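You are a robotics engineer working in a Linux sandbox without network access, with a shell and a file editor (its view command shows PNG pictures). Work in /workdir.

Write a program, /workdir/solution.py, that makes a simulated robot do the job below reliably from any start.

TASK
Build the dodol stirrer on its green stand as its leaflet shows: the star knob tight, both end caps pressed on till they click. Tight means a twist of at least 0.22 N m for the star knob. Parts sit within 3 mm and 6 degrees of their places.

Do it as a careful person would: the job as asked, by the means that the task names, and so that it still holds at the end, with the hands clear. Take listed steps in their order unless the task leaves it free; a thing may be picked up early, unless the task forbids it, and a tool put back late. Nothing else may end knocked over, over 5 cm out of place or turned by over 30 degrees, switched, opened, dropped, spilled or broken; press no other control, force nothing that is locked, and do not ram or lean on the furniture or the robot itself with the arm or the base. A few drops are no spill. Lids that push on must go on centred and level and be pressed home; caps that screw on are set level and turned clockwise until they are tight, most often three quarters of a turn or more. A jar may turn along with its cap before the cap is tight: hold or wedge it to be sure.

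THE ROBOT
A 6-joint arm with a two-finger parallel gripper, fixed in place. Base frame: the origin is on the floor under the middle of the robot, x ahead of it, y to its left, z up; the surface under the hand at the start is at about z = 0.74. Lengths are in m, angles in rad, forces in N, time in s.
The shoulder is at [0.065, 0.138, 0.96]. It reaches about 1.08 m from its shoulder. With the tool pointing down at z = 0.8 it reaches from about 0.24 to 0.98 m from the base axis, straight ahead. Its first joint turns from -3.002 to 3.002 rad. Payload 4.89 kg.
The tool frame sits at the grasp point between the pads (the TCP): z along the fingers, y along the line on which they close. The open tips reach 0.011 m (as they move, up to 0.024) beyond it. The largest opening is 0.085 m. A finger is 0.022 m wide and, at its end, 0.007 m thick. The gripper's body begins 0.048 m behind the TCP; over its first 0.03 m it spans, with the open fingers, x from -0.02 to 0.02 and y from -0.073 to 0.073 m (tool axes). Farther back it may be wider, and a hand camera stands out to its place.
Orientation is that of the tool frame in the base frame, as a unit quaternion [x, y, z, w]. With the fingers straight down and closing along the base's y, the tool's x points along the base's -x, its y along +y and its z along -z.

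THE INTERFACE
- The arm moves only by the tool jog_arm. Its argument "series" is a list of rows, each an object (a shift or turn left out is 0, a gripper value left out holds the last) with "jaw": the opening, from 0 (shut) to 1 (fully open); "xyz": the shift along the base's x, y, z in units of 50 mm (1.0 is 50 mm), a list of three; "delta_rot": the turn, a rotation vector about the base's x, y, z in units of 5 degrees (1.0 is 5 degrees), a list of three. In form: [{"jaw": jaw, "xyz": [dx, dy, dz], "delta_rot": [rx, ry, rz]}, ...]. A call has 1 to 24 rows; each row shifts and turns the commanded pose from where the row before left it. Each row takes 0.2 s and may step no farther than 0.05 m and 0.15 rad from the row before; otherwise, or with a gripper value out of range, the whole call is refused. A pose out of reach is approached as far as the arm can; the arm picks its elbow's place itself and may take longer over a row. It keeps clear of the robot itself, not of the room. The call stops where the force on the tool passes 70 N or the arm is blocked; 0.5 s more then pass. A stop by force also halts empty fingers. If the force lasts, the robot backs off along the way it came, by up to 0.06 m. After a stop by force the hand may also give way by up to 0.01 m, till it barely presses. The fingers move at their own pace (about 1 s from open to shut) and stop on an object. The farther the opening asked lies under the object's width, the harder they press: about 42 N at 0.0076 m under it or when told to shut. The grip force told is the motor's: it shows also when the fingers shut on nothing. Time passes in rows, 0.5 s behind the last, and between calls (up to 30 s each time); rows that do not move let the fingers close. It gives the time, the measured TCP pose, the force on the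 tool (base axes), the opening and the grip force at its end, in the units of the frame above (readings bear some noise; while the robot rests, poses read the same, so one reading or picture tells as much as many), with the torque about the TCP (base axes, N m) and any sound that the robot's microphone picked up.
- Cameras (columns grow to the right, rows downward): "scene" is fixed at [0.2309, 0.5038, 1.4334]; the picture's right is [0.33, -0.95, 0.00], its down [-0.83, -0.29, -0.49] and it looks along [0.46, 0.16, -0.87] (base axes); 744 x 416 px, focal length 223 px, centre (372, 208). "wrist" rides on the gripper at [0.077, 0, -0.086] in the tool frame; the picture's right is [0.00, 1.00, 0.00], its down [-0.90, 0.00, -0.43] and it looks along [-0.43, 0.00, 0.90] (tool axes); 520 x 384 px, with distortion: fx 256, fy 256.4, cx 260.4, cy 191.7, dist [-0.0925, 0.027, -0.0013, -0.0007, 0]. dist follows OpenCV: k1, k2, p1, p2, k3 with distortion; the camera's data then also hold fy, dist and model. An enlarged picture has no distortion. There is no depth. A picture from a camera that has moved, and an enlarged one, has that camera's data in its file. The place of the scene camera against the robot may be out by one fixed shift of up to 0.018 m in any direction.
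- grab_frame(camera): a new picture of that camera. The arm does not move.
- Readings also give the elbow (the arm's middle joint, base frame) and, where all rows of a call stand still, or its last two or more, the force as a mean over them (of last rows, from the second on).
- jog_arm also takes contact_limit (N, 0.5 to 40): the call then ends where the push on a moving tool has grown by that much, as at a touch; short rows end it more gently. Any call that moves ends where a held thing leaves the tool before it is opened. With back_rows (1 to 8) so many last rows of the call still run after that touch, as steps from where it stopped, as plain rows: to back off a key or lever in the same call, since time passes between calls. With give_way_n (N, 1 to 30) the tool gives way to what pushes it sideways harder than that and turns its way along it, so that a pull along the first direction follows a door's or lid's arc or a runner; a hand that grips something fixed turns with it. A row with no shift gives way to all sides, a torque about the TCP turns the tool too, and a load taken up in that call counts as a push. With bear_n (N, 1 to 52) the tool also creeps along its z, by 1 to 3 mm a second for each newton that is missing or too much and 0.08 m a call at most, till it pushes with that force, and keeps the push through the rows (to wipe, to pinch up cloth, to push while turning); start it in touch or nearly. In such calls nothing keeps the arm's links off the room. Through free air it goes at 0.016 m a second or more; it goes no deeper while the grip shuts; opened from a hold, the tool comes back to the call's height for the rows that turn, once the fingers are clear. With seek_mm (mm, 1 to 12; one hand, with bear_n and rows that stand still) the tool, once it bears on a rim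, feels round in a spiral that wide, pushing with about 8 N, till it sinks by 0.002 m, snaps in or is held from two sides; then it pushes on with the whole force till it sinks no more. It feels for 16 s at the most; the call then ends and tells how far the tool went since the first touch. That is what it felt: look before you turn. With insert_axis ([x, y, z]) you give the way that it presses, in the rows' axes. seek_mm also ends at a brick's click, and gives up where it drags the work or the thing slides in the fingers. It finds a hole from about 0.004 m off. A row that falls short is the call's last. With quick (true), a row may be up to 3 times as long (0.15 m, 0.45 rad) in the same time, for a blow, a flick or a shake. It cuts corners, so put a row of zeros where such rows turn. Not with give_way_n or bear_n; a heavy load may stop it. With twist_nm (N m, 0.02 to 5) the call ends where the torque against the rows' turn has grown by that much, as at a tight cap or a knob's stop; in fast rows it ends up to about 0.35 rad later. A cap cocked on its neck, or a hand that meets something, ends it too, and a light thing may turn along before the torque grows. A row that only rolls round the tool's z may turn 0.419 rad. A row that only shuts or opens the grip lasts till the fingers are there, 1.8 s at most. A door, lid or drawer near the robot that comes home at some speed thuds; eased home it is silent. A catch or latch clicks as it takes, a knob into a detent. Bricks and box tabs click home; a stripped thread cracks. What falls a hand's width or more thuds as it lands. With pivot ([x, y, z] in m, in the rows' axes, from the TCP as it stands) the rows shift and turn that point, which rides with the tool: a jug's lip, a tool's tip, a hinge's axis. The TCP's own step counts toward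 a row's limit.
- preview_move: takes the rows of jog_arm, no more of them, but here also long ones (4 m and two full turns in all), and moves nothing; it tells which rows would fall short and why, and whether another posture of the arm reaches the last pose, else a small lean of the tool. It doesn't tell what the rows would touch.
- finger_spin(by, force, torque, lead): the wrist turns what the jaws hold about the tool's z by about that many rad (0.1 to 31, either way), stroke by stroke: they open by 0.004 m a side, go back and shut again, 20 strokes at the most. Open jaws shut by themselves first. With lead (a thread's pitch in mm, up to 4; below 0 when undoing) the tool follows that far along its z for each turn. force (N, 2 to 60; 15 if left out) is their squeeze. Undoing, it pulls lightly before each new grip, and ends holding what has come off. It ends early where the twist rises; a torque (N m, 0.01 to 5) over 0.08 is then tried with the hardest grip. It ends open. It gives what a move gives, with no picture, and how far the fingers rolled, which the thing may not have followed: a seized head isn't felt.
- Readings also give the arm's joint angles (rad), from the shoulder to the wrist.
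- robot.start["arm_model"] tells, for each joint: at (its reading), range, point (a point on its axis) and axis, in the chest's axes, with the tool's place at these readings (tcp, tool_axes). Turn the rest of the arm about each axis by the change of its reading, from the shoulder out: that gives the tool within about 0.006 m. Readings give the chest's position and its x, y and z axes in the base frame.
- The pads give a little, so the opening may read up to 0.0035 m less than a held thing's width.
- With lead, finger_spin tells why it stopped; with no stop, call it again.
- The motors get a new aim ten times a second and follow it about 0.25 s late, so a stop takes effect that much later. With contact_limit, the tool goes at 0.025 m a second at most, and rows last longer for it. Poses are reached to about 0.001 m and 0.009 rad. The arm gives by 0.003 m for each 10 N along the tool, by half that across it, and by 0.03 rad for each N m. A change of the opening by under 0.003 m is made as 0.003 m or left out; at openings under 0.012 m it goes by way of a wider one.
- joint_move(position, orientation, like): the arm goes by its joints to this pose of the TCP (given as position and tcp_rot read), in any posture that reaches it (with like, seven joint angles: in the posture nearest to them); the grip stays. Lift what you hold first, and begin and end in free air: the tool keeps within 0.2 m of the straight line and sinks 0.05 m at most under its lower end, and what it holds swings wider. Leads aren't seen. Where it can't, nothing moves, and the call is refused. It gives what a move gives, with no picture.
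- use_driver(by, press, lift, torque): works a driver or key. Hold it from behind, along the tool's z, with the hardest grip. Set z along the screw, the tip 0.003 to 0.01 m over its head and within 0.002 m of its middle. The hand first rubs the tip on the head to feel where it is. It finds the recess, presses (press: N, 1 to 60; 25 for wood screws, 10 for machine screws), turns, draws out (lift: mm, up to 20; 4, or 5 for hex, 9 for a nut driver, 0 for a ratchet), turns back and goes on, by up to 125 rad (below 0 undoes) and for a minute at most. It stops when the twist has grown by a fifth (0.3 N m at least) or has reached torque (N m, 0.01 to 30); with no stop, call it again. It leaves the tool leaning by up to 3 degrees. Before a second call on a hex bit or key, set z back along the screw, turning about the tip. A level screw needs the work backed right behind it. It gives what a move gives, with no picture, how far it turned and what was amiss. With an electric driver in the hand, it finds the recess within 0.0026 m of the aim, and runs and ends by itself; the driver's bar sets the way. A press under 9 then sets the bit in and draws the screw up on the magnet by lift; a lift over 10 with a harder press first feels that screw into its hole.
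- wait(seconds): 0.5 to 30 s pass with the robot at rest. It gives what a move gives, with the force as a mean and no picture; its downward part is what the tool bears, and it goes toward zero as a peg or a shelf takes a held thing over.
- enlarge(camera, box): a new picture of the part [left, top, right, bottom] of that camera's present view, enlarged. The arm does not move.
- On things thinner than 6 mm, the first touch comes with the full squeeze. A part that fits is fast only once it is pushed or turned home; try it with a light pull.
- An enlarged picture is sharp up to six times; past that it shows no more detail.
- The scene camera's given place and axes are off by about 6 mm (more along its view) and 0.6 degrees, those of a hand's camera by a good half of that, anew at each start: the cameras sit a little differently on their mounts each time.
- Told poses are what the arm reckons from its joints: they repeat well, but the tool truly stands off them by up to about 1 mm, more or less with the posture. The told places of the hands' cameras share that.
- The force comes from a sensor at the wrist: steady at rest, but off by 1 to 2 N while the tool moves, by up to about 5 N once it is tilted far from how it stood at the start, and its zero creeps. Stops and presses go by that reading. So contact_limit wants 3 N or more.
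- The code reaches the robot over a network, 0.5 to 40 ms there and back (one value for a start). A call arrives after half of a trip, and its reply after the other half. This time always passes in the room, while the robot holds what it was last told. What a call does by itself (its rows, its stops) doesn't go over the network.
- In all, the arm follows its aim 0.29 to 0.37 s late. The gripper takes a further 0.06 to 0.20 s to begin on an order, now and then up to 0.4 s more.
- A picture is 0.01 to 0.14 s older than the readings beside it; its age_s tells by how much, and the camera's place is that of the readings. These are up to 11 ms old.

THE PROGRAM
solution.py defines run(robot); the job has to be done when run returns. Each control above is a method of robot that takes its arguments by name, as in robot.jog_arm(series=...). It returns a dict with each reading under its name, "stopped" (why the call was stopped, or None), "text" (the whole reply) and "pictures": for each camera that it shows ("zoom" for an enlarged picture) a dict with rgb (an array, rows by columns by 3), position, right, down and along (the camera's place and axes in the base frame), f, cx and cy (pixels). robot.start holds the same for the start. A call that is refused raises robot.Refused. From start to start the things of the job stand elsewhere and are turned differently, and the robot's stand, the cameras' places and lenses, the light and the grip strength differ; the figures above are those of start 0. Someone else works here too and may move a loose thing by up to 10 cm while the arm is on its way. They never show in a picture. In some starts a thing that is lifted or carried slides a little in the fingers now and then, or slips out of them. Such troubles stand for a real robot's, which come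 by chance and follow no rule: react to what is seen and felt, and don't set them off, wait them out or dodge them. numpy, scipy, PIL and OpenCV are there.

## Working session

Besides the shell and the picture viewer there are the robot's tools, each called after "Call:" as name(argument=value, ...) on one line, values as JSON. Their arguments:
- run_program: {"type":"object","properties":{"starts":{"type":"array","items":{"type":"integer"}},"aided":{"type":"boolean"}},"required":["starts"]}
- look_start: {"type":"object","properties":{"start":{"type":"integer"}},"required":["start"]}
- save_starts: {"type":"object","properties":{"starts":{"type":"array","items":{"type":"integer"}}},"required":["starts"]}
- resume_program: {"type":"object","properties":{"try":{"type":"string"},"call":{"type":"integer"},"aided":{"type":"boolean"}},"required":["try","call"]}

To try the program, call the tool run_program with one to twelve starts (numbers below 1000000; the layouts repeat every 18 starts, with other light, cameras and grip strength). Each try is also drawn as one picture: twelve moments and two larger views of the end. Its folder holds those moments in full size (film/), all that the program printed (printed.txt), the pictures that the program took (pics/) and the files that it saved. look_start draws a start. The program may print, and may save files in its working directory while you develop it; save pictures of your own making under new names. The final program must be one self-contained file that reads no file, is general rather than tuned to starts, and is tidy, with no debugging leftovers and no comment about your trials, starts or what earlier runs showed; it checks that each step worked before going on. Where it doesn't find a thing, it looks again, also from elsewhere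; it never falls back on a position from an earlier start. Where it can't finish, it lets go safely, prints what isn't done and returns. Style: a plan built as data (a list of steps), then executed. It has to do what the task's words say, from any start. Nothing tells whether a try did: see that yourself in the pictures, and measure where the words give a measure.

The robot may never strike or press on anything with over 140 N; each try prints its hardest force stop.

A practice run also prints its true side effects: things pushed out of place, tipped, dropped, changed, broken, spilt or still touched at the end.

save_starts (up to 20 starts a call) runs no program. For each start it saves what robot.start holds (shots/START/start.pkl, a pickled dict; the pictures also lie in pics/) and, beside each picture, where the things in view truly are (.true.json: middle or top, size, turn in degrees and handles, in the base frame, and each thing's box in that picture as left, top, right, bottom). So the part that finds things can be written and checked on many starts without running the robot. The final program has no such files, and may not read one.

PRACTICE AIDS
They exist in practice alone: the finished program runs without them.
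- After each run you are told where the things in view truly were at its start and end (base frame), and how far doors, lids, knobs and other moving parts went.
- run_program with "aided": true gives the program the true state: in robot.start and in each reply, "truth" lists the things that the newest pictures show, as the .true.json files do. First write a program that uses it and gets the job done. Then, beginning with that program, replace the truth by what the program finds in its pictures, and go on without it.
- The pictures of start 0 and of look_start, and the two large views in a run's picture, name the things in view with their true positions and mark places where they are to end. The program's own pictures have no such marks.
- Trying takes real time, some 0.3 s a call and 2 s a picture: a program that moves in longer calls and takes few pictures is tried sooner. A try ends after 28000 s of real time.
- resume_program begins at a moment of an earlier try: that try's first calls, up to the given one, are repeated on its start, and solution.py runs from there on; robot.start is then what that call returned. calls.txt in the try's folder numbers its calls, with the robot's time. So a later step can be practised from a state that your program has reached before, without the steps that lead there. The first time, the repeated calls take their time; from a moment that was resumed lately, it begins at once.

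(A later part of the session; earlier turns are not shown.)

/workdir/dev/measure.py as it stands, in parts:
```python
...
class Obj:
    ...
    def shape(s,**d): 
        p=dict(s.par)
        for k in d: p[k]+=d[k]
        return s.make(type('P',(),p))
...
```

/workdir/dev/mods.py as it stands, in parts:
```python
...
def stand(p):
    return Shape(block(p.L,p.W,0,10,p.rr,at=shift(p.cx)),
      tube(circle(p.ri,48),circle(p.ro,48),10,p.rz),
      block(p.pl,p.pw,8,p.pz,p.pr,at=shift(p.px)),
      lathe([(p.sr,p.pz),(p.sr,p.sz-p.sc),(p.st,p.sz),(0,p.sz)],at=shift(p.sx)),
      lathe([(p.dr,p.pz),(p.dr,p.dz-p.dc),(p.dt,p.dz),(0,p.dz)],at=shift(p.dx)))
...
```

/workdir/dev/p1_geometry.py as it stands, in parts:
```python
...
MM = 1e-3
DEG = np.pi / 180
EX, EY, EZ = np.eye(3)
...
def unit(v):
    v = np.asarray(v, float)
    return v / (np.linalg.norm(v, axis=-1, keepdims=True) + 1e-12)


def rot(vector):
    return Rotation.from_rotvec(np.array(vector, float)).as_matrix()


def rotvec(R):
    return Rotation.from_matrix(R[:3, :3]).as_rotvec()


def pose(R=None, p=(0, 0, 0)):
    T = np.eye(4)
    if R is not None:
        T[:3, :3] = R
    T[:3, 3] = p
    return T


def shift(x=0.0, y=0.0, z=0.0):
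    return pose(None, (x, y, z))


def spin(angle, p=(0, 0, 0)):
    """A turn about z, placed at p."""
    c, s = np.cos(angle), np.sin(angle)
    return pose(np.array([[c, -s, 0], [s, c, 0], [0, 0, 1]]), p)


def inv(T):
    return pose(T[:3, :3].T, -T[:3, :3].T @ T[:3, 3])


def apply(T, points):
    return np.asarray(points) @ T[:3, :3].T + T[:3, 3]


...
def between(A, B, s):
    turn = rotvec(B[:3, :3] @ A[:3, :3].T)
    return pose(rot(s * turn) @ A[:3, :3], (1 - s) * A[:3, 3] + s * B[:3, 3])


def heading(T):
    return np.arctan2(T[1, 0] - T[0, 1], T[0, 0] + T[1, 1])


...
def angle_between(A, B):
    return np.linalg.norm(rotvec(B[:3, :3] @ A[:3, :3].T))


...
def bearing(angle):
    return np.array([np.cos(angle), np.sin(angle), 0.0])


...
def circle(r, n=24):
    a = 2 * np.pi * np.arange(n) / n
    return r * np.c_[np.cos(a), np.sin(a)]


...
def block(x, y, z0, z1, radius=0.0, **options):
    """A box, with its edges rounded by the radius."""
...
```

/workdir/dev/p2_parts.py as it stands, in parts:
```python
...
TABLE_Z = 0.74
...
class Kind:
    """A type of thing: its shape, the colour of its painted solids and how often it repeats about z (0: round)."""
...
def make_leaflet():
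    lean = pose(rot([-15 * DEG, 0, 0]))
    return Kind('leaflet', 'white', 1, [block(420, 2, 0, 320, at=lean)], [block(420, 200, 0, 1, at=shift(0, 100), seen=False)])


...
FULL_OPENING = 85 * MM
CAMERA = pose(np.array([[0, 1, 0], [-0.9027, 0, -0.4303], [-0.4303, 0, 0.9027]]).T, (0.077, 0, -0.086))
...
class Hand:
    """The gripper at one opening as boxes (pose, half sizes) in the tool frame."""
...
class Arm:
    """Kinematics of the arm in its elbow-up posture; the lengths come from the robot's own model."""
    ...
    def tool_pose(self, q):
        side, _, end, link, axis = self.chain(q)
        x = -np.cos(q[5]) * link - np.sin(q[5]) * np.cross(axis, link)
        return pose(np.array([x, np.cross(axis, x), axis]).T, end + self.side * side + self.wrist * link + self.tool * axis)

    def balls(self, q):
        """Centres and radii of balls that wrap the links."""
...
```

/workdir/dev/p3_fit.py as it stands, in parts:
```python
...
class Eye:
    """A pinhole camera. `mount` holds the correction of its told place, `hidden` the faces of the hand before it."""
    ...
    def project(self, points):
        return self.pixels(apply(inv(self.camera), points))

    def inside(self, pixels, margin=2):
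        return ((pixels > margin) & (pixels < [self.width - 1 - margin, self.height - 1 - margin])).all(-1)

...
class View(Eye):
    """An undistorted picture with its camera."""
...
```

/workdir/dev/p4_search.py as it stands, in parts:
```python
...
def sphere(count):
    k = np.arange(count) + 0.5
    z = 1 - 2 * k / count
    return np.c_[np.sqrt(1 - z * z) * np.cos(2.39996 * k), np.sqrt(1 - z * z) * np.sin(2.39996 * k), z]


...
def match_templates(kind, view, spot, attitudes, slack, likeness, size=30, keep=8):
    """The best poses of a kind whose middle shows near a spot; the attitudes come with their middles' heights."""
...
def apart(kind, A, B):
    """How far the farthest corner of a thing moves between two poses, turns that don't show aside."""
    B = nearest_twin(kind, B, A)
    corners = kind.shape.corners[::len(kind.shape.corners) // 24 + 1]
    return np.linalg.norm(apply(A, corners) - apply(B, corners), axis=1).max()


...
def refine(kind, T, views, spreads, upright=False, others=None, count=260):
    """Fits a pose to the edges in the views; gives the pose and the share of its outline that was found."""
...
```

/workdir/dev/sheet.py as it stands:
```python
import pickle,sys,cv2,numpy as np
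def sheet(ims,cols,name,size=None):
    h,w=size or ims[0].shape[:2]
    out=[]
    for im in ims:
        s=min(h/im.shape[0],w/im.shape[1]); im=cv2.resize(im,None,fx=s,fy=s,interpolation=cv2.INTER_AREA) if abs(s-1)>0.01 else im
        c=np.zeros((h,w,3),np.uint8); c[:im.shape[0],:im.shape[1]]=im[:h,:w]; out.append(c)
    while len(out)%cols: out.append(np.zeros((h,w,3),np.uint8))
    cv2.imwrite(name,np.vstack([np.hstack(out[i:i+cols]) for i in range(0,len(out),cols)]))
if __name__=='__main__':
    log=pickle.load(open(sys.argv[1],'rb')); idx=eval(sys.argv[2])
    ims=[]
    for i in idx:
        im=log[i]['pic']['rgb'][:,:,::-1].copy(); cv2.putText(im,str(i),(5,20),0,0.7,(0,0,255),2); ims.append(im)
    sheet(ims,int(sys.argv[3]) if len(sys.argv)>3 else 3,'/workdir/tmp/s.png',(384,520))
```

View /workdir/tmp/s.png

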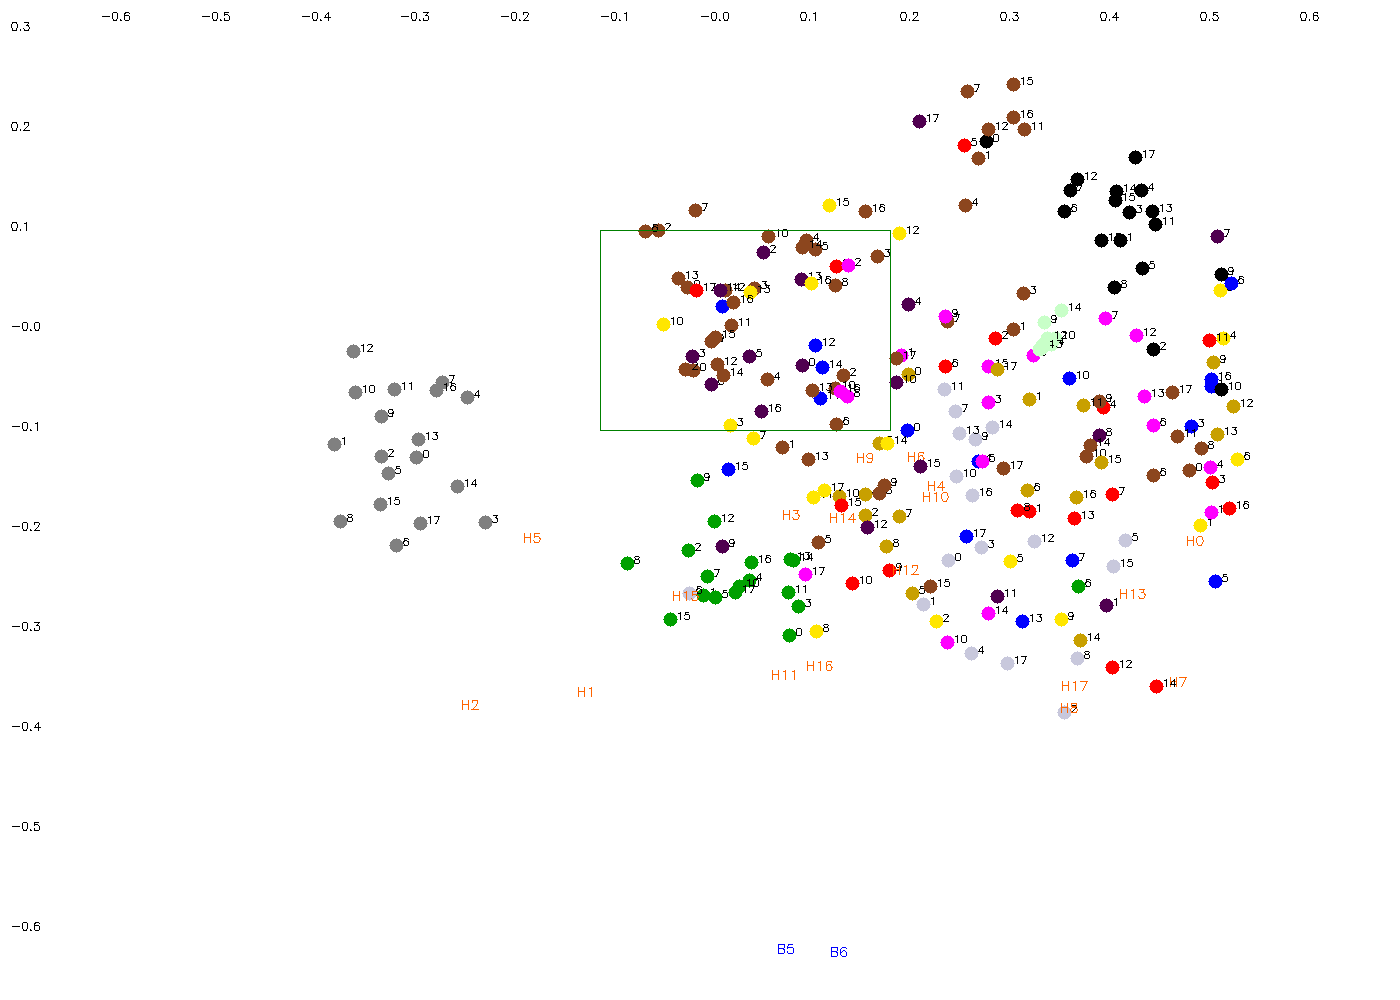

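```bash
cd /workdir; grep enlarge runs/004_start12/calls.txt | head -8; python - <<'E'
import pickle,numpy as np
log=pickle.load(open('/workdir/runs/004_start12/log.pkl','rb'))
for l in log[:8]:
    p=l['pic']; print({k:(np.round(v,4) if k!='rgb' else v.shape) for k,v in p.items() if k not in('position','right','down')})
for s in (0,5,12):
    st=pickle.load(open(f'/workdir/shots/{s}/start.pkl','rb')); p=st['pictures']['wrist']
    import sys; sys.path.insert(0,'/workdir/dev')
    from p2_parts import *
    T=pose(Rotation.from_quat(st['tcp_rot']).as_matrix(),st['position']); C=pose(np.array([p['right'],p['down'],p['along']]).T,p['position'])
    print((inv(T)@C).round(4),p['f'],p['cx'],p['cy'],p['dist']); print(Arm(st).limits)
E
```

```text
2 3.8 s enlarge
4 8.6 s enlarge
6 11.0 s enlarge
8 12.8 s enlarge
11 16.4 s enlarge
13 20.7 s enlarge
15 22.8 s enlarge
17 24.7 s enlarge
{'along': array([-0.    ,  0.0026, -1.    ]), 'f': np.float64(390.6), 'cx': np.float64(259.3), 'cy': np.float64(190.5), 'age_s': np.float64(0.018), 'rgb': (385, 520, 3)}
{'along': array([ 0.0014,  0.0032, -1.    ]), 'f': np.float64(389.4), 'cx': np.float64(261.7), 'cy': np.float64(192.2), 'age_s': np.float64(0.031), 'rgb': (385, 520, 3)}
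{'along': array([ 0.1151,  0.4838, -0.8676]), 'f': np.float64(389.4), 'cx': np.float64(261.8), 'cy': np.float64(191.4), 'age_s': np.float64(0.042), 'rgb': (385, 520, 3)}
{'along': array([-0.2924,  0.7668, -0.5714]), 'f': np.float64(504.1), 'cx': np.float64(261.4), 'cy': np.float64(193.5), 'age_s': np.float64(0.032), 'rgb': (385, 520, 3)}
{'along': array([-0.    ,  0.0013, -1.    ]), 'f': np.float64(621.8), 'cx': np.float64(261.9), 'cy': np.float64(191.3), 'age_s': np.float64(0.02), 'rgb': (385, 520, 3)}
{'along': array([ 0.1298, -0.0141, -0.9914]), 'f': np.float64(598.5), 'cx': np.float64(280.4), 'cy': np.float64(153.6), 'age_s': np.float64(0.031), 'rgb': (385, 520, 3)}
{'along': array([ 0.4503,  0.2236, -0.8644]), 'f': np.float64(621.8), 'cx': np.float64(261.9), 'cy': np.float64(192.6), 'age_s': np.float64(0.044), 'rgb': (385, 520, 3)}
{'along': array([ 0.7364,  0.3601, -0.5729]), 'f': np.float64(799.5), 'cx': np.float64(261.0), 'cy': np.float64(192.9), 'age_s': np.float64(0.044), 'rgb': (385, 520, 3)}
[[-1.000e-04 -9.027e-01 -4.303e-01  7.760e-02]
 [ 1.000e+00  3.000e-04 -9.000e-04  1.000e-04]
 [ 1.000e-03 -4.303e-01  9.027e-01 -8.590e-02]
 [ 0.000e+00  0.000e+00  0.000e+00  1.000e+00]] 256.0 260.4 191.7 [-0.0925  0.027  -0.0013 -0.0007  0.    ]
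[[-2.96706  2.96706]
 [-1.65806  1.95477]
 [ 0.03491  2.86234]
 [-1.15192  4.76475]
 [-2.96706  2.96706]
 [-3.05433  3.05433]]
[[-1.200e-03 -9.021e-01 -4.316e-01  7.730e-02]
 [ 1.000e+00 -1.000e-03 -7.000e-04  3.000e-04]
 [ 2.000e-04 -4.316e-01  9.021e-01 -8.600e-02]
 [ 0.000e+00  0.000e+00  0.000e+00  1.000e+00]] 256.0 260.4 191.7 [-0.0925  0.027  -0.0013 -0.0007  0.    ]
[[-2.96706  2.96706]
 [-1.65806  1.95477]
 [ 0.03491  2.86234]
 [-1.15192  4.76475]
 [-2.96706  2.96706]
 [-3.05433  3.05433]]
[[ 8.000e-04 -9.029e-01 -4.297e-01  7.670e-02]
 [ 1.000e+00  1.100e-03 -3.000e-04  1.000e-04]
 [ 7.000e-04 -4.297e-01  9.029e-01 -8.630e-02]
 [ 0.000e+00  0.000e+00  0.000e+00  1.000e+00]] 256.0 260.4 191.7 [-0.0925  0.027  -0.0013 -0.0007  0.    ]
[[-2.96706  2.96706]
 [-1.65806  1.95477]
 [ 0.03491  2.86234]
 [-1.15192  4.76475]
 [-2.96706  2.96706]
 [-3.05433  3.05433]]
```

```bash
cd /workdir/dev; python - <<'E'
s=open('p2_parts.py').read()
s=s.replace('''    lean = pose(rot([-15 * DEG, 0, 0]))
    return Kind('leaflet', 'white', 1, [block(420, 2, 0, 320, at=lean)], [block(420, 200, 0, 1, at=shift(0, 100), seen=False)])''',
'''    lean = pose(rot([-31 * DEG, 0, 0]))
    return Kind('leaflet', 'white', 1, [block(420, 2, 0, 297, at=lean)], [block(420, 200, 0, 1, at=shift(0, 100), seen=False)])''')
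open('p2_parts.py','w').write(s)
E
cat > p5_room.py <<'E'
from p4_search import *  # DEV


# ---------------------------------------------------------------- what stands on the table

class Thing:
    def __init__(self, kind, T):
        self.kind, self.T = kind, T
        self.views = []
        self.fitted = False
        self._relief = None, None

    @property
    def middle(self):
        return apply(self.T, self.kind.shape.middle)

    @property
    def faces(self):
        return apply(self.T, self.kind.shape.faces)

    def relief(self, grid):
        """The thing's top as a patch of the room's height map: (first cell, heights)."""
        placed = grid @ self.T
        if not np.array_equal(placed, self._relief[0]):
            self._relief = placed, top_heights(apply(placed, self.kind.shape.faces) / MM)
        return self._relief[1]


def top_heights(faces):
    first = np.floor(faces[..., :2].min((0, 1))).astype(int) - 1
    faces = faces - np.r_[first, 0]
    heights = np.zeros(np.ceil(faces[..., :2].max((0, 1))).astype(int)[::-1] + 2, np.float32)
    normals = unit(np.cross(faces[:, 1] - faces[:, 0], faces[:, 2] - faces[:, 0]))
    for face, normal in zip(faces[normals[:, 2] > 0.01], normals[normals[:, 2] > 0.01]):
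        low, high = np.floor(face.min(0)).astype(int), np.ceil(face.max(0)).astype(int) + 1
        patch = heights[low[1]:high[1], low[0]:high[0]]
        mask = cv2.fillConvexPoly(np.zeros(patch.shape, np.uint8), (16 * (face[:, :2] - low[:2])).astype(np.int32), 1, shift=4)
        x, y = np.arange(low[0], high[0]) - face[0, 0], np.arange(low[1], high[1])[:, None] - face[0, 1]
        plane = face[0, 2] - (normal[0] * x + normal[1] * y) / normal[2]
        np.maximum(patch, mask * np.clip(plane, face[:, 2].min(), face[:, 2].max()), out=patch)
    return first, heights


class Room:
    """The table and its things. The table's frame is the stand's: x towards the side wall, y towards the back wall."""

    def __init__(self, stand):
        self.stand = stand
        self.things = [stand]
        self.side = self.back = self.front = None
        self.unseen_height = 0.3

    @property
    def frame(self):
        return spin(heading(self.stand.T), (*self.stand.T[:2, 3], TABLE_Z))

    def all(self, kind):
        return [thing for thing in self.things if thing.kind is kind]

    def one(self, kind):
        return self.all(kind)[0]

    def faces_near(self, point, radius, without=()):
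        """The faces of the things that could hide something near a point."""
        near = [thing.faces for thing in self.things
                if thing not in without and np.linalg.norm(thing.middle - point) < radius + thing.kind.shape.radius + 0.1]
        return np.concatenate(near + [np.zeros((0, 3, 3))])


class Space:
    """Tells how much room is left around the hand and the arm: a height map in mm, widened by several margins."""
    MARGINS = (1, 2, 4, 7, 12)
    CORNER, CELLS = (-0.75, -0.6), (1100, 1450)
    BALL = sphere(44)[sphere(44)[:, 2] < 0.15]

    def __init__(self, room, arm, without=()):
        self.room, self.arm = room, arm
        self.to_table = inv(room.frame)
        self.grid = inv(shift(*self.CORNER)) @ self.to_table
        self.heights = np.full(self.CELLS, room.unseen_height / MM, np.float32)
        for thing in room.things:
            if thing not in without:
                (x, y), patch = thing.relief(self.grid)
                cells = self.heights[max(y, 0):max(y + patch.shape[0], 0), max(x, 0):max(x + patch.shape[1], 0)]
                np.maximum(cells, patch[max(-y, 0):, max(-x, 0):][:cells.shape[0], :cells.shape[1]], out=cells)
        self.widened = [cv2.dilate(self.heights, cv2.getStructuringElement(cv2.MORPH_ELLIPSE, (2 * m + 1,) * 2)).ravel()
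                        for m in self.MARGINS]

    def cells(self, points):
        at = apply(self.grid, points) / MM
        x, y = (np.clip(at[:, k] + 0.5, 0, self.CELLS[1 - k] - 1).astype(int) for k in (0, 1))
        return y * self.CELLS[1] + x, at

    def ground(self, points):
        return self.heights.ravel()[self.cells(points)[0]] * MM + TABLE_Z

    def gap(self, points, above=0.0):
        """The margin in mm that the points keep sideways from everything that reaches up to `above` mm under them."""
        cells, at = self.cells(points)
        wall = min((self.room.side - self.CORNER[0]) / MM - at[:, 0].max(), (self.room.back - self.CORNER[1]) / MM - at[:, 1].max())
        for margin, heights in zip(self.MARGINS[::-1], self.widened[::-1]):
            touching = at[:, 2] - above <= heights[cells]
            if not touching.any():
                return min(margin, wall - 2)
            cells, at = cells[touching], at[touching]
        return min(0, wall - 2)

    def hand_gap(self, T, opening, above=0.8):
        hand = Hand.at(opening)
        tips = self.gap(apply(T, hand.tip_points), above)
        return tips if tips <= 0 else min(tips, self.gap(apply(T, hand.back_points), above + 3))

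    def arm_gap(self, q):
        centres, radii = self.arm.balls(q)
        return self.gap((centres[:, None] + (radii[:, None, None] + 2 * MM) * self.BALL).reshape(-1, 3), 8)
E
cat > p6_motion.py <<'E'
from p5_room import *  # DEV


# ---------------------------------------------------------------- moving and looking

class Trouble(Exception):
    """Something didn't go as planned."""


class Driver:
    """The robot's controls in terms of poses."""
    STEP, TURN = 0.045, 0.13

    def __init__(self, robot):
        self.robot = robot
        self.arm = Arm(robot.start)
        self.reply = robot.start
        self.opening = robot.start['grip_width']
        self.mounts = {'wrist': np.eye(4), 'scene': np.eye(4)}
        self.lenses = robot.start['pictures']
        self.scene = View(self.lenses['scene'], self.mounts['scene'])
        self.camera_in_hand = inv(self.tool) @ View(self.lenses['wrist'], None).told

    @property
    def tool(self):
        return pose(Rotation.from_quat(self.reply['tcp_rot']).as_matrix(), self.reply['position'])

    @property
    def joints(self):
        return np.delete(self.reply['joint angles'], 2)

    @property
    def width(self):
        return self.reply['grip_width']

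    def follow(self, poses, opening=None, **options):
        """Goes through the poses, a row for each; gives the reason if it was stopped."""
        poses = [self.tool, *poses]
        rows = [{'xyz': ((B[:3, 3] - A[:3, 3]) / 0.05).tolist(), 'delta_rot': (rotvec(B @ inv(A)) / (5 * DEG)).tolist()}
                for A, B in zip(poses, poses[1:])]
        if opening is not None:
            self.opening = opening
            rows[0]['jaw'] = float(np.clip(opening / FULL_OPENING, 0, 1))
        for k in range(0, len(rows), 24):
            self.reply = self.robot.jog_arm(series=rows[k:k + 24], **options)
            if self.reply['stopped']:
                break
        return self.reply['stopped']

    def line(self, A, B, step=STEP):
        count = int(max(np.linalg.norm(B[:3, 3] - A[:3, 3]) / step, angle_between(A, B) / self.TURN * self.STEP / step)) + 1
        return [between(A, B, k / count) for k in range(1, count + 1)]

    def straight(self, T, step=STEP, **options):
        return self.follow(self.line(self.tool, T, step), **options)

    def set_jaws(self, opening):
        self.follow([self.tool], opening)

    def sweep(self, corners):
        """Joint angles along a path through the corners, no more than a row apart."""
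        path = []
        for a, b in zip(corners, corners[1:]):
            fine = [self.arm.tool_pose(q) for q in np.linspace(a, b, 5)]
            rows = max(max(np.linalg.norm(B[:3, 3] - A[:3, 3]) / self.STEP, angle_between(A, B) / self.TURN)
                       for A, B in zip(fine, fine[1:]))
            path += list(np.linspace(a, b, int(4 * rows) + 2)[1:]) if rows > 1e-3 else []
        return path

    def route(self, goal, gap):
        """A path of joint angles that keeps the best margin; `gap` tells the margin at a set of angles."""
        start = self.joints
        drawn_in = lambda q, s: q + s * np.r_[0, np.array([-0.2, 1.75, 1.55, np.pi / 2]) - q[1:5], 0]
        ways = [[start, drawn_in(start, a), drawn_in(goal, b), goal] for a, b in itertools.product((0, 0.25, 0.5, 1), repeat=2)]
        ways += [[start, *(drawn_in(q, 1) + turn * np.eye(6)[0] for q in (start, goal)), goal] for turn in (0.3, 0.6)]
        ways.sort(key=lambda way: np.abs(np.diff(way, axis=0) * [1, 1, 1, 0.4, 0.4, 0.3]).max(1).sum())
        ends = gap(start), gap(goal)
        for wanted in (12, 4):
            for way in ways:
                path = self.sweep(way)
                checks = [(a + b) / 2 for a, b in zip([start] + path, path)] + path
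                if all(gap(q) >= min(wanted, *(end + 12 * np.abs(q - at).max() for end, at in zip(ends, (start, goal)))) - 1 for q in checks):
                    return path
        return None

    def travel(self, T, space, load=None, opening=None):
        """Goes to a pose in free air; `load` holds the points of a held thing in the tool frame."""
        def gap(q):
            tool = self.arm.tool_pose(q)
            gaps = [space.arm_gap(q), *(space.hand_gap(tool, o, 10) for o in openings)]
            return min(gaps if load is None else gaps + [space.gap(apply(tool, load), 10)])

        openings = {self.width} if opening is None else {self.width, opening}
        goal = self.arm.joints(T, 0.0)
        path = None if goal is None else self.route(goal, gap)
        if path is None:
            raise Trouble('no free way')
        poses = [self.arm.tool_pose(q) for q in path[:-1]] + [T]
        poses = [B for A, C in zip([self.tool] + poses, poses) for B in self.line(A, C, 1.08 * self.STEP)]
        stopped = self.follow(poses, opening)
        if stopped:
            raise Trouble(stopped)

    def eye(self, camera, tool=None):
        if camera == 'scene':
            return self.scene
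        lens = self.lenses[camera]
        told = (self.tool if tool is None else tool) @ self.camera_in_hand
        return Eye(told, lens['f'], *lens['rgb'].shape[1::-1], (lens['cx'], lens['cy']), self.mounts[camera])

    def enlarge(self, camera, box):
        picture = self.robot.enlarge(camera=camera, box=[int(round(edge)) for edge in box])['pictures']['zoom']
        return self._view(camera, picture)

    def _view(self, camera, picture):
        view = View(picture, self.mounts[camera])
        if camera == 'wrist':
            view.tool = view.told @ inv(self.camera_in_hand)
            view.hidden = apply(inv(self.camera_in_hand @ view.mount), Hand.at(max(self.width, 0)).faces)
        return view

    def close_up(self, camera, points):
        """An enlarged picture that takes in the points, as far as the camera sees them."""
        eye = self.eye(camera)
        size = np.array([eye.width, eye.height])
        pixels = np.clip(eye.project(points), 0, size)
        low, high = pixels.min(0), pixels.max(0)
        span = size * np.clip(((high - low) / size).max(), 1 / 6, 1)
        corner = np.clip((low + high - span) / 2, 0, size - span)
        return self.enlarge(camera, np.r_[corner, corner + span])

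    def panorama(self, camera, box, zoom):
        """One sharp picture of a large part of a camera's view, joined from enlarged ones."""
        eye = self.eye(camera)
        size = np.array([eye.width, eye.height])
        low, high, span = np.maximum(box[:2], 0), np.minimum(box[2:], size), size / zoom
        high = np.maximum(high, np.minimum(low + span, size))
        low = np.minimum(low, high - span)
        counts = np.ceil((high - low - 4) / (span - 4) - 0.02).astype(int)
        corners = itertools.product(*(np.linspace(low[k], high[k] - span[k], counts[k]) for k in (0, 1)))
        tiles = [self.enlarge(camera, np.r_[corner, corner + span]) for corner in corners]
        self.tiles = tiles  # DEV
        f = np.mean([tile.f for tile in tiles])
        first = np.min([-tile.centre * f / tile.f for tile in tiles], 0)
        last = np.max([(size - tile.centre) * f / tile.f for tile in tiles], 0)
        extent = tuple((last - first).astype(int))
        total, weight = np.zeros((*extent[::-1], 3), np.float32), np.zeros(extent[::-1], np.float32)
        for tile in tiles:
            warp = np.c_[f / tile.f * np.eye(2), -first - tile.centre * f / tile.f]
            share = cv2.warpAffine(np.ones(tile.rgb.shape[:2], np.float32), warp, extent, flags=cv2.INTER_NEAREST) + 1e-4
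            total += share[..., None] * cv2.warpAffine(tile.rgb, warp, extent, borderMode=cv2.BORDER_REPLICATE)
            weight += share
        told = tiles[0].told
        return self._view(camera, {'rgb': (total / weight[..., None]).astype(np.uint8), 'f': f, 'cx': 0.5 - first[0], 'cy': 0.5 - first[1],
                                   'right': told[:3, 0], 'down': told[:3, 1], 'along': told[:3, 2], 'position': told[:3, 3]})


def tool_facing(azimuth, pitch):
    """The tool's axes when its camera side faces away from an azimuth and its fingers are raised towards it."""
    y = bearing(azimuth + np.pi / 2)
    z = np.sin(pitch) * bearing(azimuth) - np.cos(pitch) * EZ
    return np.array([np.cross(y, z), y, z]).T


def viewpoint(target, distance, azimuth, pitch, above_axis=14 * DEG):
    """The tool pose from which the hand's camera has a target in the part of its picture that the fingers leave free."""
    R = tool_facing(azimuth, pitch)
    ray = R @ CAMERA[:3, :3] @ [0, -np.sin(above_axis), np.cos(above_axis)]
    return pose(R, target - distance * ray - R @ CAMERA[:3, 3])
E
cat > t4.py <<'E'
import time
from measure import *
from p6_motion import *
def find_edge(views, frame, axis, span, across):
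    """Where the table ends: the step from its brown to the yellow of wall or floor."""
    along = np.arange(span[0], span[1], 2*MM*np.sign(span[1]-span[0]))
    grid = np.zeros((80, len(along), 3)); grid[..., axis] = along; grid[..., 1-axis] = np.linspace(*across, 80)[:, None]
    total = count = 0
    for view in views:
        px = view.project(apply(frame, grid)).astype(np.float32)
        tone = cv2.remap(view.tone, px[...,0], px[...,1], cv2.INTER_LINEAR)
        yellow = tone[...,1]-tone[...,2]
        ok = view.inside(px); ok = ok[:, 8:] & ok[:, :-8]
        total = total + (np.clip(yellow[:, 8:]-yellow[:, :-8], -0.1, 0.1)*ok).sum(0); count = count+ok.sum(0)
    step = total/(count+20)
    return along[4+step.argmax()], step.max()
S=pickle.load(open('/workdir/tmp/stands.pkl','rb'))
for s in range(18):
    st=pickle.load(open(f'/workdir/shots/{s}/start.pkl','rb'))
    v=View(st['pictures']['scene'],np.eye(4)); F=spin(heading(S[s]),S[s][:3,3])
    r=[find_edge([v],F,0,(0.4,0.75),(-0.4,0.28)),find_edge([v],F,1,(0.2,0.55),(-0.6,0.5)),find_edge([v],F,1,(-0.3,-0.7),(-0.6,0.5))]
    print(s,np.round(r,3).ravel(), 'depth',round(r[1][0]-r[2][0],3))
E
python t4.py
```

```text
0 [ 0.6    0.021  0.352  0.019 -0.476  0.048] depth 0.828
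1 [ 0.582  0.048  0.356  0.025 -0.472  0.072] depth 0.828
2 [ 0.574  0.02   0.354  0.023 -0.468  0.042] depth 0.822
3 [ 0.536  0.012  0.454  0.056 -0.472  0.053] depth 0.926
4 [ 0.596  0.017  0.268  0.015 -0.464  0.028] depth 0.732
5 [ 0.566  0.012  0.354  0.028 -0.47   0.06 ] depth 0.824
6 [ 0.452  0.026  0.356  0.011 -0.466  0.058] depth 0.822
7 [ 0.444  0.015  0.31   0.014 -0.47   0.037] depth 0.78
8 [ 0.456  0.014  0.368  0.014 -0.47   0.058] depth 0.838
9 [ 0.47   0.025  0.354  0.014 -0.52   0.053] depth 0.874
10 [ 0.61   0.022  0.35   0.02  -0.476  0.032] depth 0.826
11 [ 0.576  0.017  0.354  0.024 -0.468  0.046] depth 0.822
12 [ 0.582  0.025  0.35   0.023 -0.474  0.054] depth 0.824
13 [ 0.588  0.018  0.354  0.026 -0.47   0.056] depth 0.824
14 [ 0.578  0.014  0.258  0.025 -0.464  0.041] depth 0.722
15 [ 0.58   0.019  0.54   0.05  -0.472  0.037] depth 1.012
16 [ 0.576  0.029  0.356  0.022 -0.464  0.056] depth 0.82
17 [ 0.452  0.014  0.26   0.02  -0.47   0.062] depth 0.73
```

```bash
cd /workdir/dev; sed -i 's/end + 12 \* np.abs(q - at).max()/end + 100 * np.abs(q - at).max()/' p6_motion.py; cat > ../solution.py <<'E'
import sys,pickle,time; sys.path.insert(0,'/workdir/dev')
from p6_motion import *
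def find_stand(v):
    t=v.tone; g=np.clip((t[...,1]-t[...,0]-0.05)/0.15,0,1)*np.clip((t[...,1]-t[...,2])/0.08,0,1)
    xs=np.arange(-1.1,1.1,0.005); P=np.stack([*np.meshgrid(xs,xs),np.full((len(xs),)*2,0.75)],-1)
    px=v.project(P).astype(np.float32); o=cv2.remap(g,px[...,0],px[...,1],1); r=np.hypot(P[...,0],P[...,1]); o=o*(r<1.05)
    o=cv2.GaussianBlur(o,(0,0),12); res=[]
    yaws=np.arange(72)*5*DEG; turns=np.array([spin(a)[:3,:3] for a in yaws]); hs=np.full(72,0.74+STAND.shape.middle[2])
    for k in range(3):
        i,j=np.unravel_index(o.argmax(),o.shape)
        if o[i,j]<0.2: break
        spot=P[i,j].copy(); cv2.circle(o,(int(j),int(i)),40,0,-1); spot[2]=hs[0]
        for sc,T in match_templates(STAND,v,spot,(turns,hs),0.07,g,size=45,keep=3):
            T,f=refine(STAND,T,[v],[0.008,0.005,0.003],upright=True); res.append((f,sc,T))
    return max(res,key=lambda r:r[0])[2]
def pack(v,tag,cam,d):
    return dict(tag=tag,cam=cam,pic=dict(rgb=v.rgb,f=v.f,cx=v.centre[0]+0.5,cy=v.centre[1]+0.5,right=v.told[:3,0],down=v.told[:3,1],along=v.told[:3,2],position=v.told[:3,3]),T=d.tool,w=d.width,q=d.joints)
def run(robot):
    t0=time.time(); d=Driver(robot); T=find_stand(d.scene); T[2,3]=0.74
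    room=Room(Thing(STAND,T)); room.side,room.back=0.51,0.33; space=Space(room,d.arm); F=room.frame; log=[]
    def go(p,dist,az):
        for scale,pitch,da in sorted(itertools.product((1,0.85),(0,12,24,36,-12),(0,20,-20,40,-40)),key=lambda c:(1-c[0])*100+abs(c[1])+abs(c[2])*0.5):
            V=viewpoint(apply(F,p),dist*scale,heading(F)+(az+da)*DEG,pitch*DEG); q=d.arm.joints(V)
            if q is not None and min(space.arm_gap(q),space.hand_gap(V,0.085,10))>=12:
                try: d.travel(V,space)
                except Trouble as e: print('trouble',e); continue
                print(p,scale,pitch,da,'err',((d.tool-V)[:3,3]*1000).round(1),round(angle_between(d.tool,V)/DEG,2),d.reply['time_s'],round(time.time()-t0,1)); return True
        print('no view',p,az)
    for p in [(0.28,-0.24,0),(0.3,0.08,0),(-0.03,0.02,0),(-0.15,-0.25,0)]:
        if go(p,0.52,90):
            v=d.panorama('wrist',np.array([0,0,520,250]),2.9); log.append(pack(v,'survey','wrist',d)); print((inv(d.tool)@v.told)[:3,3].round(4))
    print([(t.f,t.centre) for t in d.tiles])
    px=d.scene.project(apply(F,[(x,y,z) for x in(-0.15,0.6) for y in (-0.4,0.28) for z in (0,0.1)]))
    v=d.panorama('scene',np.r_[px.min(0),px.max(0)],3.0); log.append(pack(v,'survey','scene',d)); print(len(d.tiles))
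    room.unseen_height=0.2; room.things.append(Thing(LEAFLET,F@shift(0,0.12))); room.things.append(Thing(LEAFLET,F@shift(-0.15,0.12)));room.things.append(Thing(LEAFLET,F@shift(0.12,0.12))); space=Space(room,d.arm)
    for az,dist in ((180,0.38),(90,0.38),(0,0.38),(-50,0.4)):
        if go((0.05,0,0),dist,az):
            v=d.close_up('wrist',apply(T,STAND.shape.corners)); log.append(pack(v,'stand','wrist',d))
    pickle.dump(dict(log=log,start=robot.start),open('log.pkl','wb')); print('done',d.reply['time_s'],time.time()-t0)
E
```

```text
(no output)
```

Call:
run_program(starts=[18,19], aided=true)

```text
start 18: the program crashed; ended at 0 s after 0 calls; force stops 0; side effects: none; picture: runs/007_start18/film.png
truly, at the start (base frame, m): stirrer pan middle [0.135, 0.727, 0.776], turned 58.0 degrees; paddle shaft middle [0.76, 0.54, 0.813], turned -129.0 degrees; stirrer paddle middle [0.446, 0.652, 0.756], turned 52.0 degrees; stirrer paddle middle [0.391, 0.59, 0.756], turned 56.0 degrees; stirrer paddle middle [0.667, 0.166, 0.751], turned -84.0 degrees; gear arm middle [0.269, 0.336, 0.786], turned -128.0 degrees; brass bush middle [0.539, 0.434, 0.753], turned -137.0 degrees; large gear middle [0.434, 0.274, 0.756], turned 146.0 degrees; small gear middle [0.566, 0.56, 0.779], turned 169.0 degrees; crank middle [0.64, 0.358, 0.772], turned -110.0 degrees; star knob middle [0.471, 0.515, 0.763], turned -138.0 degrees; yellow end cap middle [0.817, 0.269, 0.748], turned 113.0 degrees; blue end cap middle [0.498, 0.395, 0.748], turned 77.0 degrees; stirrer parts board middle [0.651, 0.354, 0.769], turned -45.0 degrees
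truly, at the end (base frame, m): stirrer pan middle [0.135, 0.727, 0.776], turned 58.0 degrees; paddle shaft middle [0.76, 0.54, 0.813], turned -129.0 degrees; stirrer paddle middle [0.446, 0.652, 0.756], turned 52.0 degrees; stirrer paddle middle [0.391, 0.59, 0.756], turned 56.0 degrees; stirrer paddle middle [0.667, 0.166, 0.751], turned -84.0 degrees; gear arm middle [0.269, 0.336, 0.786], turned -128.0 degrees; brass bush middle [0.539, 0.434, 0.753], turned -137.0 degrees; large gear middle [0.434, 0.274, 0.756], turned 146.0 degrees; small gear middle [0.566, 0.56, 0.779], turned 169.0 degrees; crank middle [0.64, 0.358, 0.772], turned -110.0 degrees; star knob middle [0.471, 0.515, 0.763], turned -138.0 degrees; yellow end cap middle [0.817, 0.269, 0.748], turned 113.0 degrees; blue end cap middle [0.498, 0.395, 0.748], turned 77.0 degrees; stirrer parts board middle [0.651, 0.354, 0.769], turned -45.0 degrees
no view (0.28, -0.24, 0) 90
no view (0.3, 0.08, 0) 90
no view (-0.03, 0.02, 0) 90
no view (-0.15, -0.25, 0) 90
Traceback (most recent call last):
  File "solution.py", line 32, in run
    print([(t.f,t.centre) for t in d.tiles])
                                   ^^^^^^^
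AttributeError: 'Driver' object has no attribute 'tiles'

start 19: the program crashed; ended at 0 s after 0 calls; force stops 0; side effects: none; picture: runs/007_start19/film.png
truly, at the start (base frame, m): stirrer pan middle [0.01, 0.856, 0.776], turned -121.0 degrees; paddle shaft middle [0.711, 0.447, 0.821], turned -137.0 degrees; stirrer paddle middle [0.573, 0.459, 0.754], turned 36.0 degrees; stirrer paddle middle [0.326, 0.538, 0.753], turned 78.0 degrees; stirrer paddle middle [0.668, 0.605, 0.752], turned 41.0 degrees; gear arm middle [0.165, 0.489, 0.786], turned 139.0 degrees; brass bush middle [0.535, 0.398, 0.759], turned 80.0 degrees; large gear middle [0.315, 0.327, 0.751], turned 64.0 degrees; small gear middle [0.456, 0.319, 0.777], turned -28.0 degrees; crank middle [0.475, 0.519, 0.764], turned -138.0 degrees; star knob middle [0.444, 0.198, 0.753], turned -8.0 degrees; yellow end cap middle [0.567, 0.188, 0.748], turned -145.0 degrees; blue end cap middle [0.673, 0.279, 0.748], turned -9.0 degrees
truly, at the end (base frame, m): stirrer pan middle [0.01, 0.856, 0.776], turned -121.0 degrees; paddle shaft middle [0.711, 0.447, 0.821], turned -137.0 degrees; stirrer paddle middle [0.573, 0.459, 0.754], turned 36.0 degrees; stirrer paddle middle [0.326, 0.538, 0.753], turned 78.0 degrees; stirrer paddle middle [0.668, 0.605, 0.752], turned 41.0 degrees; gear arm middle [0.165, 0.489, 0.786], turned 139.0 degrees; brass bush middle [0.535, 0.398, 0.759], turned 80.0 degrees; large gear middle [0.315, 0.327, 0.751], turned 64.0 degrees; small gear middle [0.456, 0.319, 0.777], turned -28.0 degrees; crank middle [0.475, 0.519, 0.764], turned -138.0 degrees; star knob middle [0.444, 0.198, 0.753], turned -8.0 degrees; yellow end cap middle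 [0.567, 0.188, 0.748], turned -145.0 degrees; blue end cap middle [0.673, 0.279, 0.748], turned -9.0 degrees
no view (0.28, -0.24, 0) 90
no view (0.3, 0.08, 0) 90
no view (-0.03, 0.02, 0) 90
no view (-0.15, -0.25, 0) 90
Traceback (most recent call last):
  File "solution.py", line 32, in run
    print([(t.f,t.centre) for t in d.tiles])
                                   ^^^^^^^
AttributeError: 'Driver' object has no attribute 'tiles'
```

```bash
cd /workdir/dev; python - <<'E'
s=open('p5_room.py').read()
s=s.replace('''        self.heights = np.full(self.CELLS, room.unseen_height / MM, np.float32)
''','''        self.heights = np.zeros(self.CELLS, np.float32)
        self.heights[int((-0.4 - self.CORNER[1]) / MM):] = room.unseen_height / MM
''')
open('p5_room.py','w').write(s)
E
cat > fake.py <<'E'
"""kinematic stand-in for the robot, to catch plain bugs (development only)"""
import pickle,sys; sys.path.insert(0,'/workdir/dev')
from p2_parts import *
class Fake:
    Refused=RuntimeError
    def __init__(s,n):
        s.start=pickle.load(open(f'/workdir/shots/{n}/start.pkl','rb')); s.arm=Arm(s.start); s.t=0; s.w=0.085
        s.T=pose(Rotation.from_quat(s.start['tcp_rot']).as_matrix(),s.start['position'])
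    def jog_arm(s,series,**kw):
        assert 1<=len(series)<=24
        for r in series:
            d=np.array(r['xyz'])*0.05; w=np.array(r['delta_rot'])*5*DEG
            assert np.linalg.norm(d)<=0.05 and np.linalg.norm(w)<=0.15,(d,w)
            s.T=pose(rot(w)@s.T[:3,:3],s.T[:3,3]+d); s.t+=0.2; s.w=r.get('jaw',s.w/0.085)*0.085
        s.t+=0.5
        return {'position':s.T[:3,3],'tcp_rot':Rotation.from_matrix(s.T[:3,:3]).as_quat(),'joint angles':np.insert(s.arm.joints(s.T,-0.04),2,0),'grip_width':s.w,'stopped':None,'time_s':s.t}
    def enlarge(s,camera,box):
        p=dict(s.start['pictures'][camera]); z=p['rgb'].shape[1]/(box[2]-box[0]); assert min(box)>=0
        p.update(f=p['f']*z,cx=(p['cx']-box[0])*z,cy=(p['cy']-box[1])*z); return {'pictures':{'zoom':p}}
if __name__=='__main__':
    import runpy,os; os.chdir('/workdir/tmp')
    for n in sys.argv[1:]: print('START',n); runpy.run_path('/workdir/solution.py')['run'](Fake(int(n)))
E
python fake.py 0 1 8 15 2>&1 | cut -c1-200
```

```text
START 0
(0.28, -0.24, 0) 1 0 0 err [0. 0. 0.] 0.0 1.7 0.3
[ 0.005  -0.1511 -0.0397]
(0.3, 0.08, 0) 1 0 0 err [0. 0. 0.] 0.0 3.800000000000001 0.4
[ 0.325  -0.1311 -0.0397]
(-0.03, 0.02, 0) 1 0 0 err [0. 0. 0.] 0.0 5.900000000000002 0.5
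[ 0.265  -0.4611 -0.0397]
(-0.15, -0.25, 0) 1 0 0 err [0. 0. 0.] 0.0 7.800000000000003 0.7
[-0.005  -0.5811 -0.0397]
[(743.6871508379888, array([755.96927374, 556.39385475])), (743.6871508379888, array([755.96927374, 213.60055866])), (739.5555555555555, array([260.65555556, 553.3       ])), (739.5555555555555, array
6
(0.05, 0, 0) 1 0 0 err [0. 0. 0.] 0.0 10.899999999999995 0.9
(0.05, 0, 0) 1 0 0 err [0. 0. 0.] 0.0 13.999999999999986 0.9
(0.05, 0, 0) 1 0 0 err [0. 0. 0.] 0.0 17.099999999999977 0.9
(0.05, 0, 0) 1 0 0 err [0. 0. 0.] 0.0 18.99999999999997 0.9
done 18.99999999999997 0.9609048366546631
START 1
(0.28, -0.24, 0) 1 0 0 err [0. 0. 0.] 0.0 2.9 0.3
[0.1541 0.4582 0.0239]
(0.3, 0.08, 0) 1 0 0 err [0. 0. 0.] 0.0 5.000000000000001 0.4
[0.4741 0.4782 0.0239]
(-0.03, 0.02, 0) 1 0 0 err [0. 0. 0.] 0.0 7.100000000000002 0.5
[0.4141 0.1482 0.0239]
(-0.15, -0.25, 0) 1 0 0 err [0. 0. 0.] 0.0 9.000000000000002 0.6
[0.1441 0.0282 0.0239]
[(743.6871508379888, array([755.96927374, 556.39385475])), (743.6871508379888, array([755.96927374, 213.60055866])), (739.5555555555555, array([260.65555556, 553.3       ])), (739.5555555555555, array
6
(0.05, 0, 0) 1 0 0 err [0. 0. 0.] 0.0 12.099999999999993 0.9
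(0.05, 0, 0) 1 0 0 err [0. 0. 0.] 0.0 15.199999999999983 0.9
(0.05, 0, 0) 1 0 0 err [0. 0. 0.] 0.0 18.299999999999976 0.9
(0.05, 0, 0) 1 0 0 err [0. 0. 0.] 0.0 20.19999999999997 1.0
done 20.19999999999997 0.9661085605621338
START 8
(0.28, -0.24, 0) 1 0 0 err [0. 0. 0.] 0.0 1.3 0.2
[ 0.1923 -0.0779 -0.0224]
(0.3, 0.08, 0) 1 12 0 err [0. 0. 0.] 0.0 3.0000000000000004 0.3
[ 0.4078 -0.0579 -0.1247]
(-0.03, 0.02, 0) 1 12 0 err [0. 0. 0.] 0.0 5.100000000000001 0.4
[ 0.3491 -0.3879 -0.1122]
(-0.15, -0.25, 0) 1 0 0 err [0. 0. 0.] 0.0 6.600000000000002 0.5
[ 0.1823 -0.5079 -0.0224]
[(743.6871508379888, array([755.96927374, 556.39385475])), (743.6871508379888, array([755.96927374, 213.60055866])), (739.5555555555555, array([260.65555556, 553.3       ])), (739.5555555555555, array
2
(0.05, 0, 0) 1 0 0 err [0. 0. 0.] 0.0 9.7 0.7
(0.05, 0, 0) 1 0 0 err [0. 0. 0.] 0.0 12.79999999999999 0.8
(0.05, 0, 0) 1 0 0 err [0. 0. 0.] 0.0 15.89999999999998 0.8
(0.05, 0, 0) 1 0 0 err [0. 0. 0.] 0.0 17.799999999999976 0.8
done 17.799999999999976 0.7948057651519775
START 15
(0.28, -0.24, 0) 1 0 0 err [0. 0. 0.] 0.0 2.3 0.2
[0.0588 0.3618 0.0259]
(0.3, 0.08, 0) 1 12 0 err [0. 0. 0.] 0.0 4.000000000000001 0.3
[ 0.2872  0.3818 -0.0497]
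(-0.03, 0.02, 0) 1 12 0 err [0. 0. 0.] 0.0 6.100000000000002 0.4
[ 0.2285  0.0518 -0.0372]
(-0.15, -0.25, 0) 1 0 0 err [0. 0. 0.] 0.0 7.600000000000003 0.5
[ 0.0488 -0.0682  0.0259]
[(743.6871508379888, array([755.96927374, 556.39385475])), (743.6871508379888, array([755.96927374, 213.60055866])), (739.5555555555555, array([260.65555556, 553.3       ])), (739.5555555555555, array
6
(0.05, 0, 0) 1 0 0 err [0. 0. 0.] 0.0 10.699999999999996 0.8
(0.05, 0, 0) 1 0 0 err [0. 0. 0.] 0.0 13.799999999999986 0.8
(0.05, 0, 0) 1 0 0 err [0. 0. 0.] 0.0 16.899999999999977 0.8
(0.05, 0, 0) 1 0 0 err [0. 0. 0.] 0.0 18.799999999999972 0.8
done 18.799999999999972 0.8579182624816895
```

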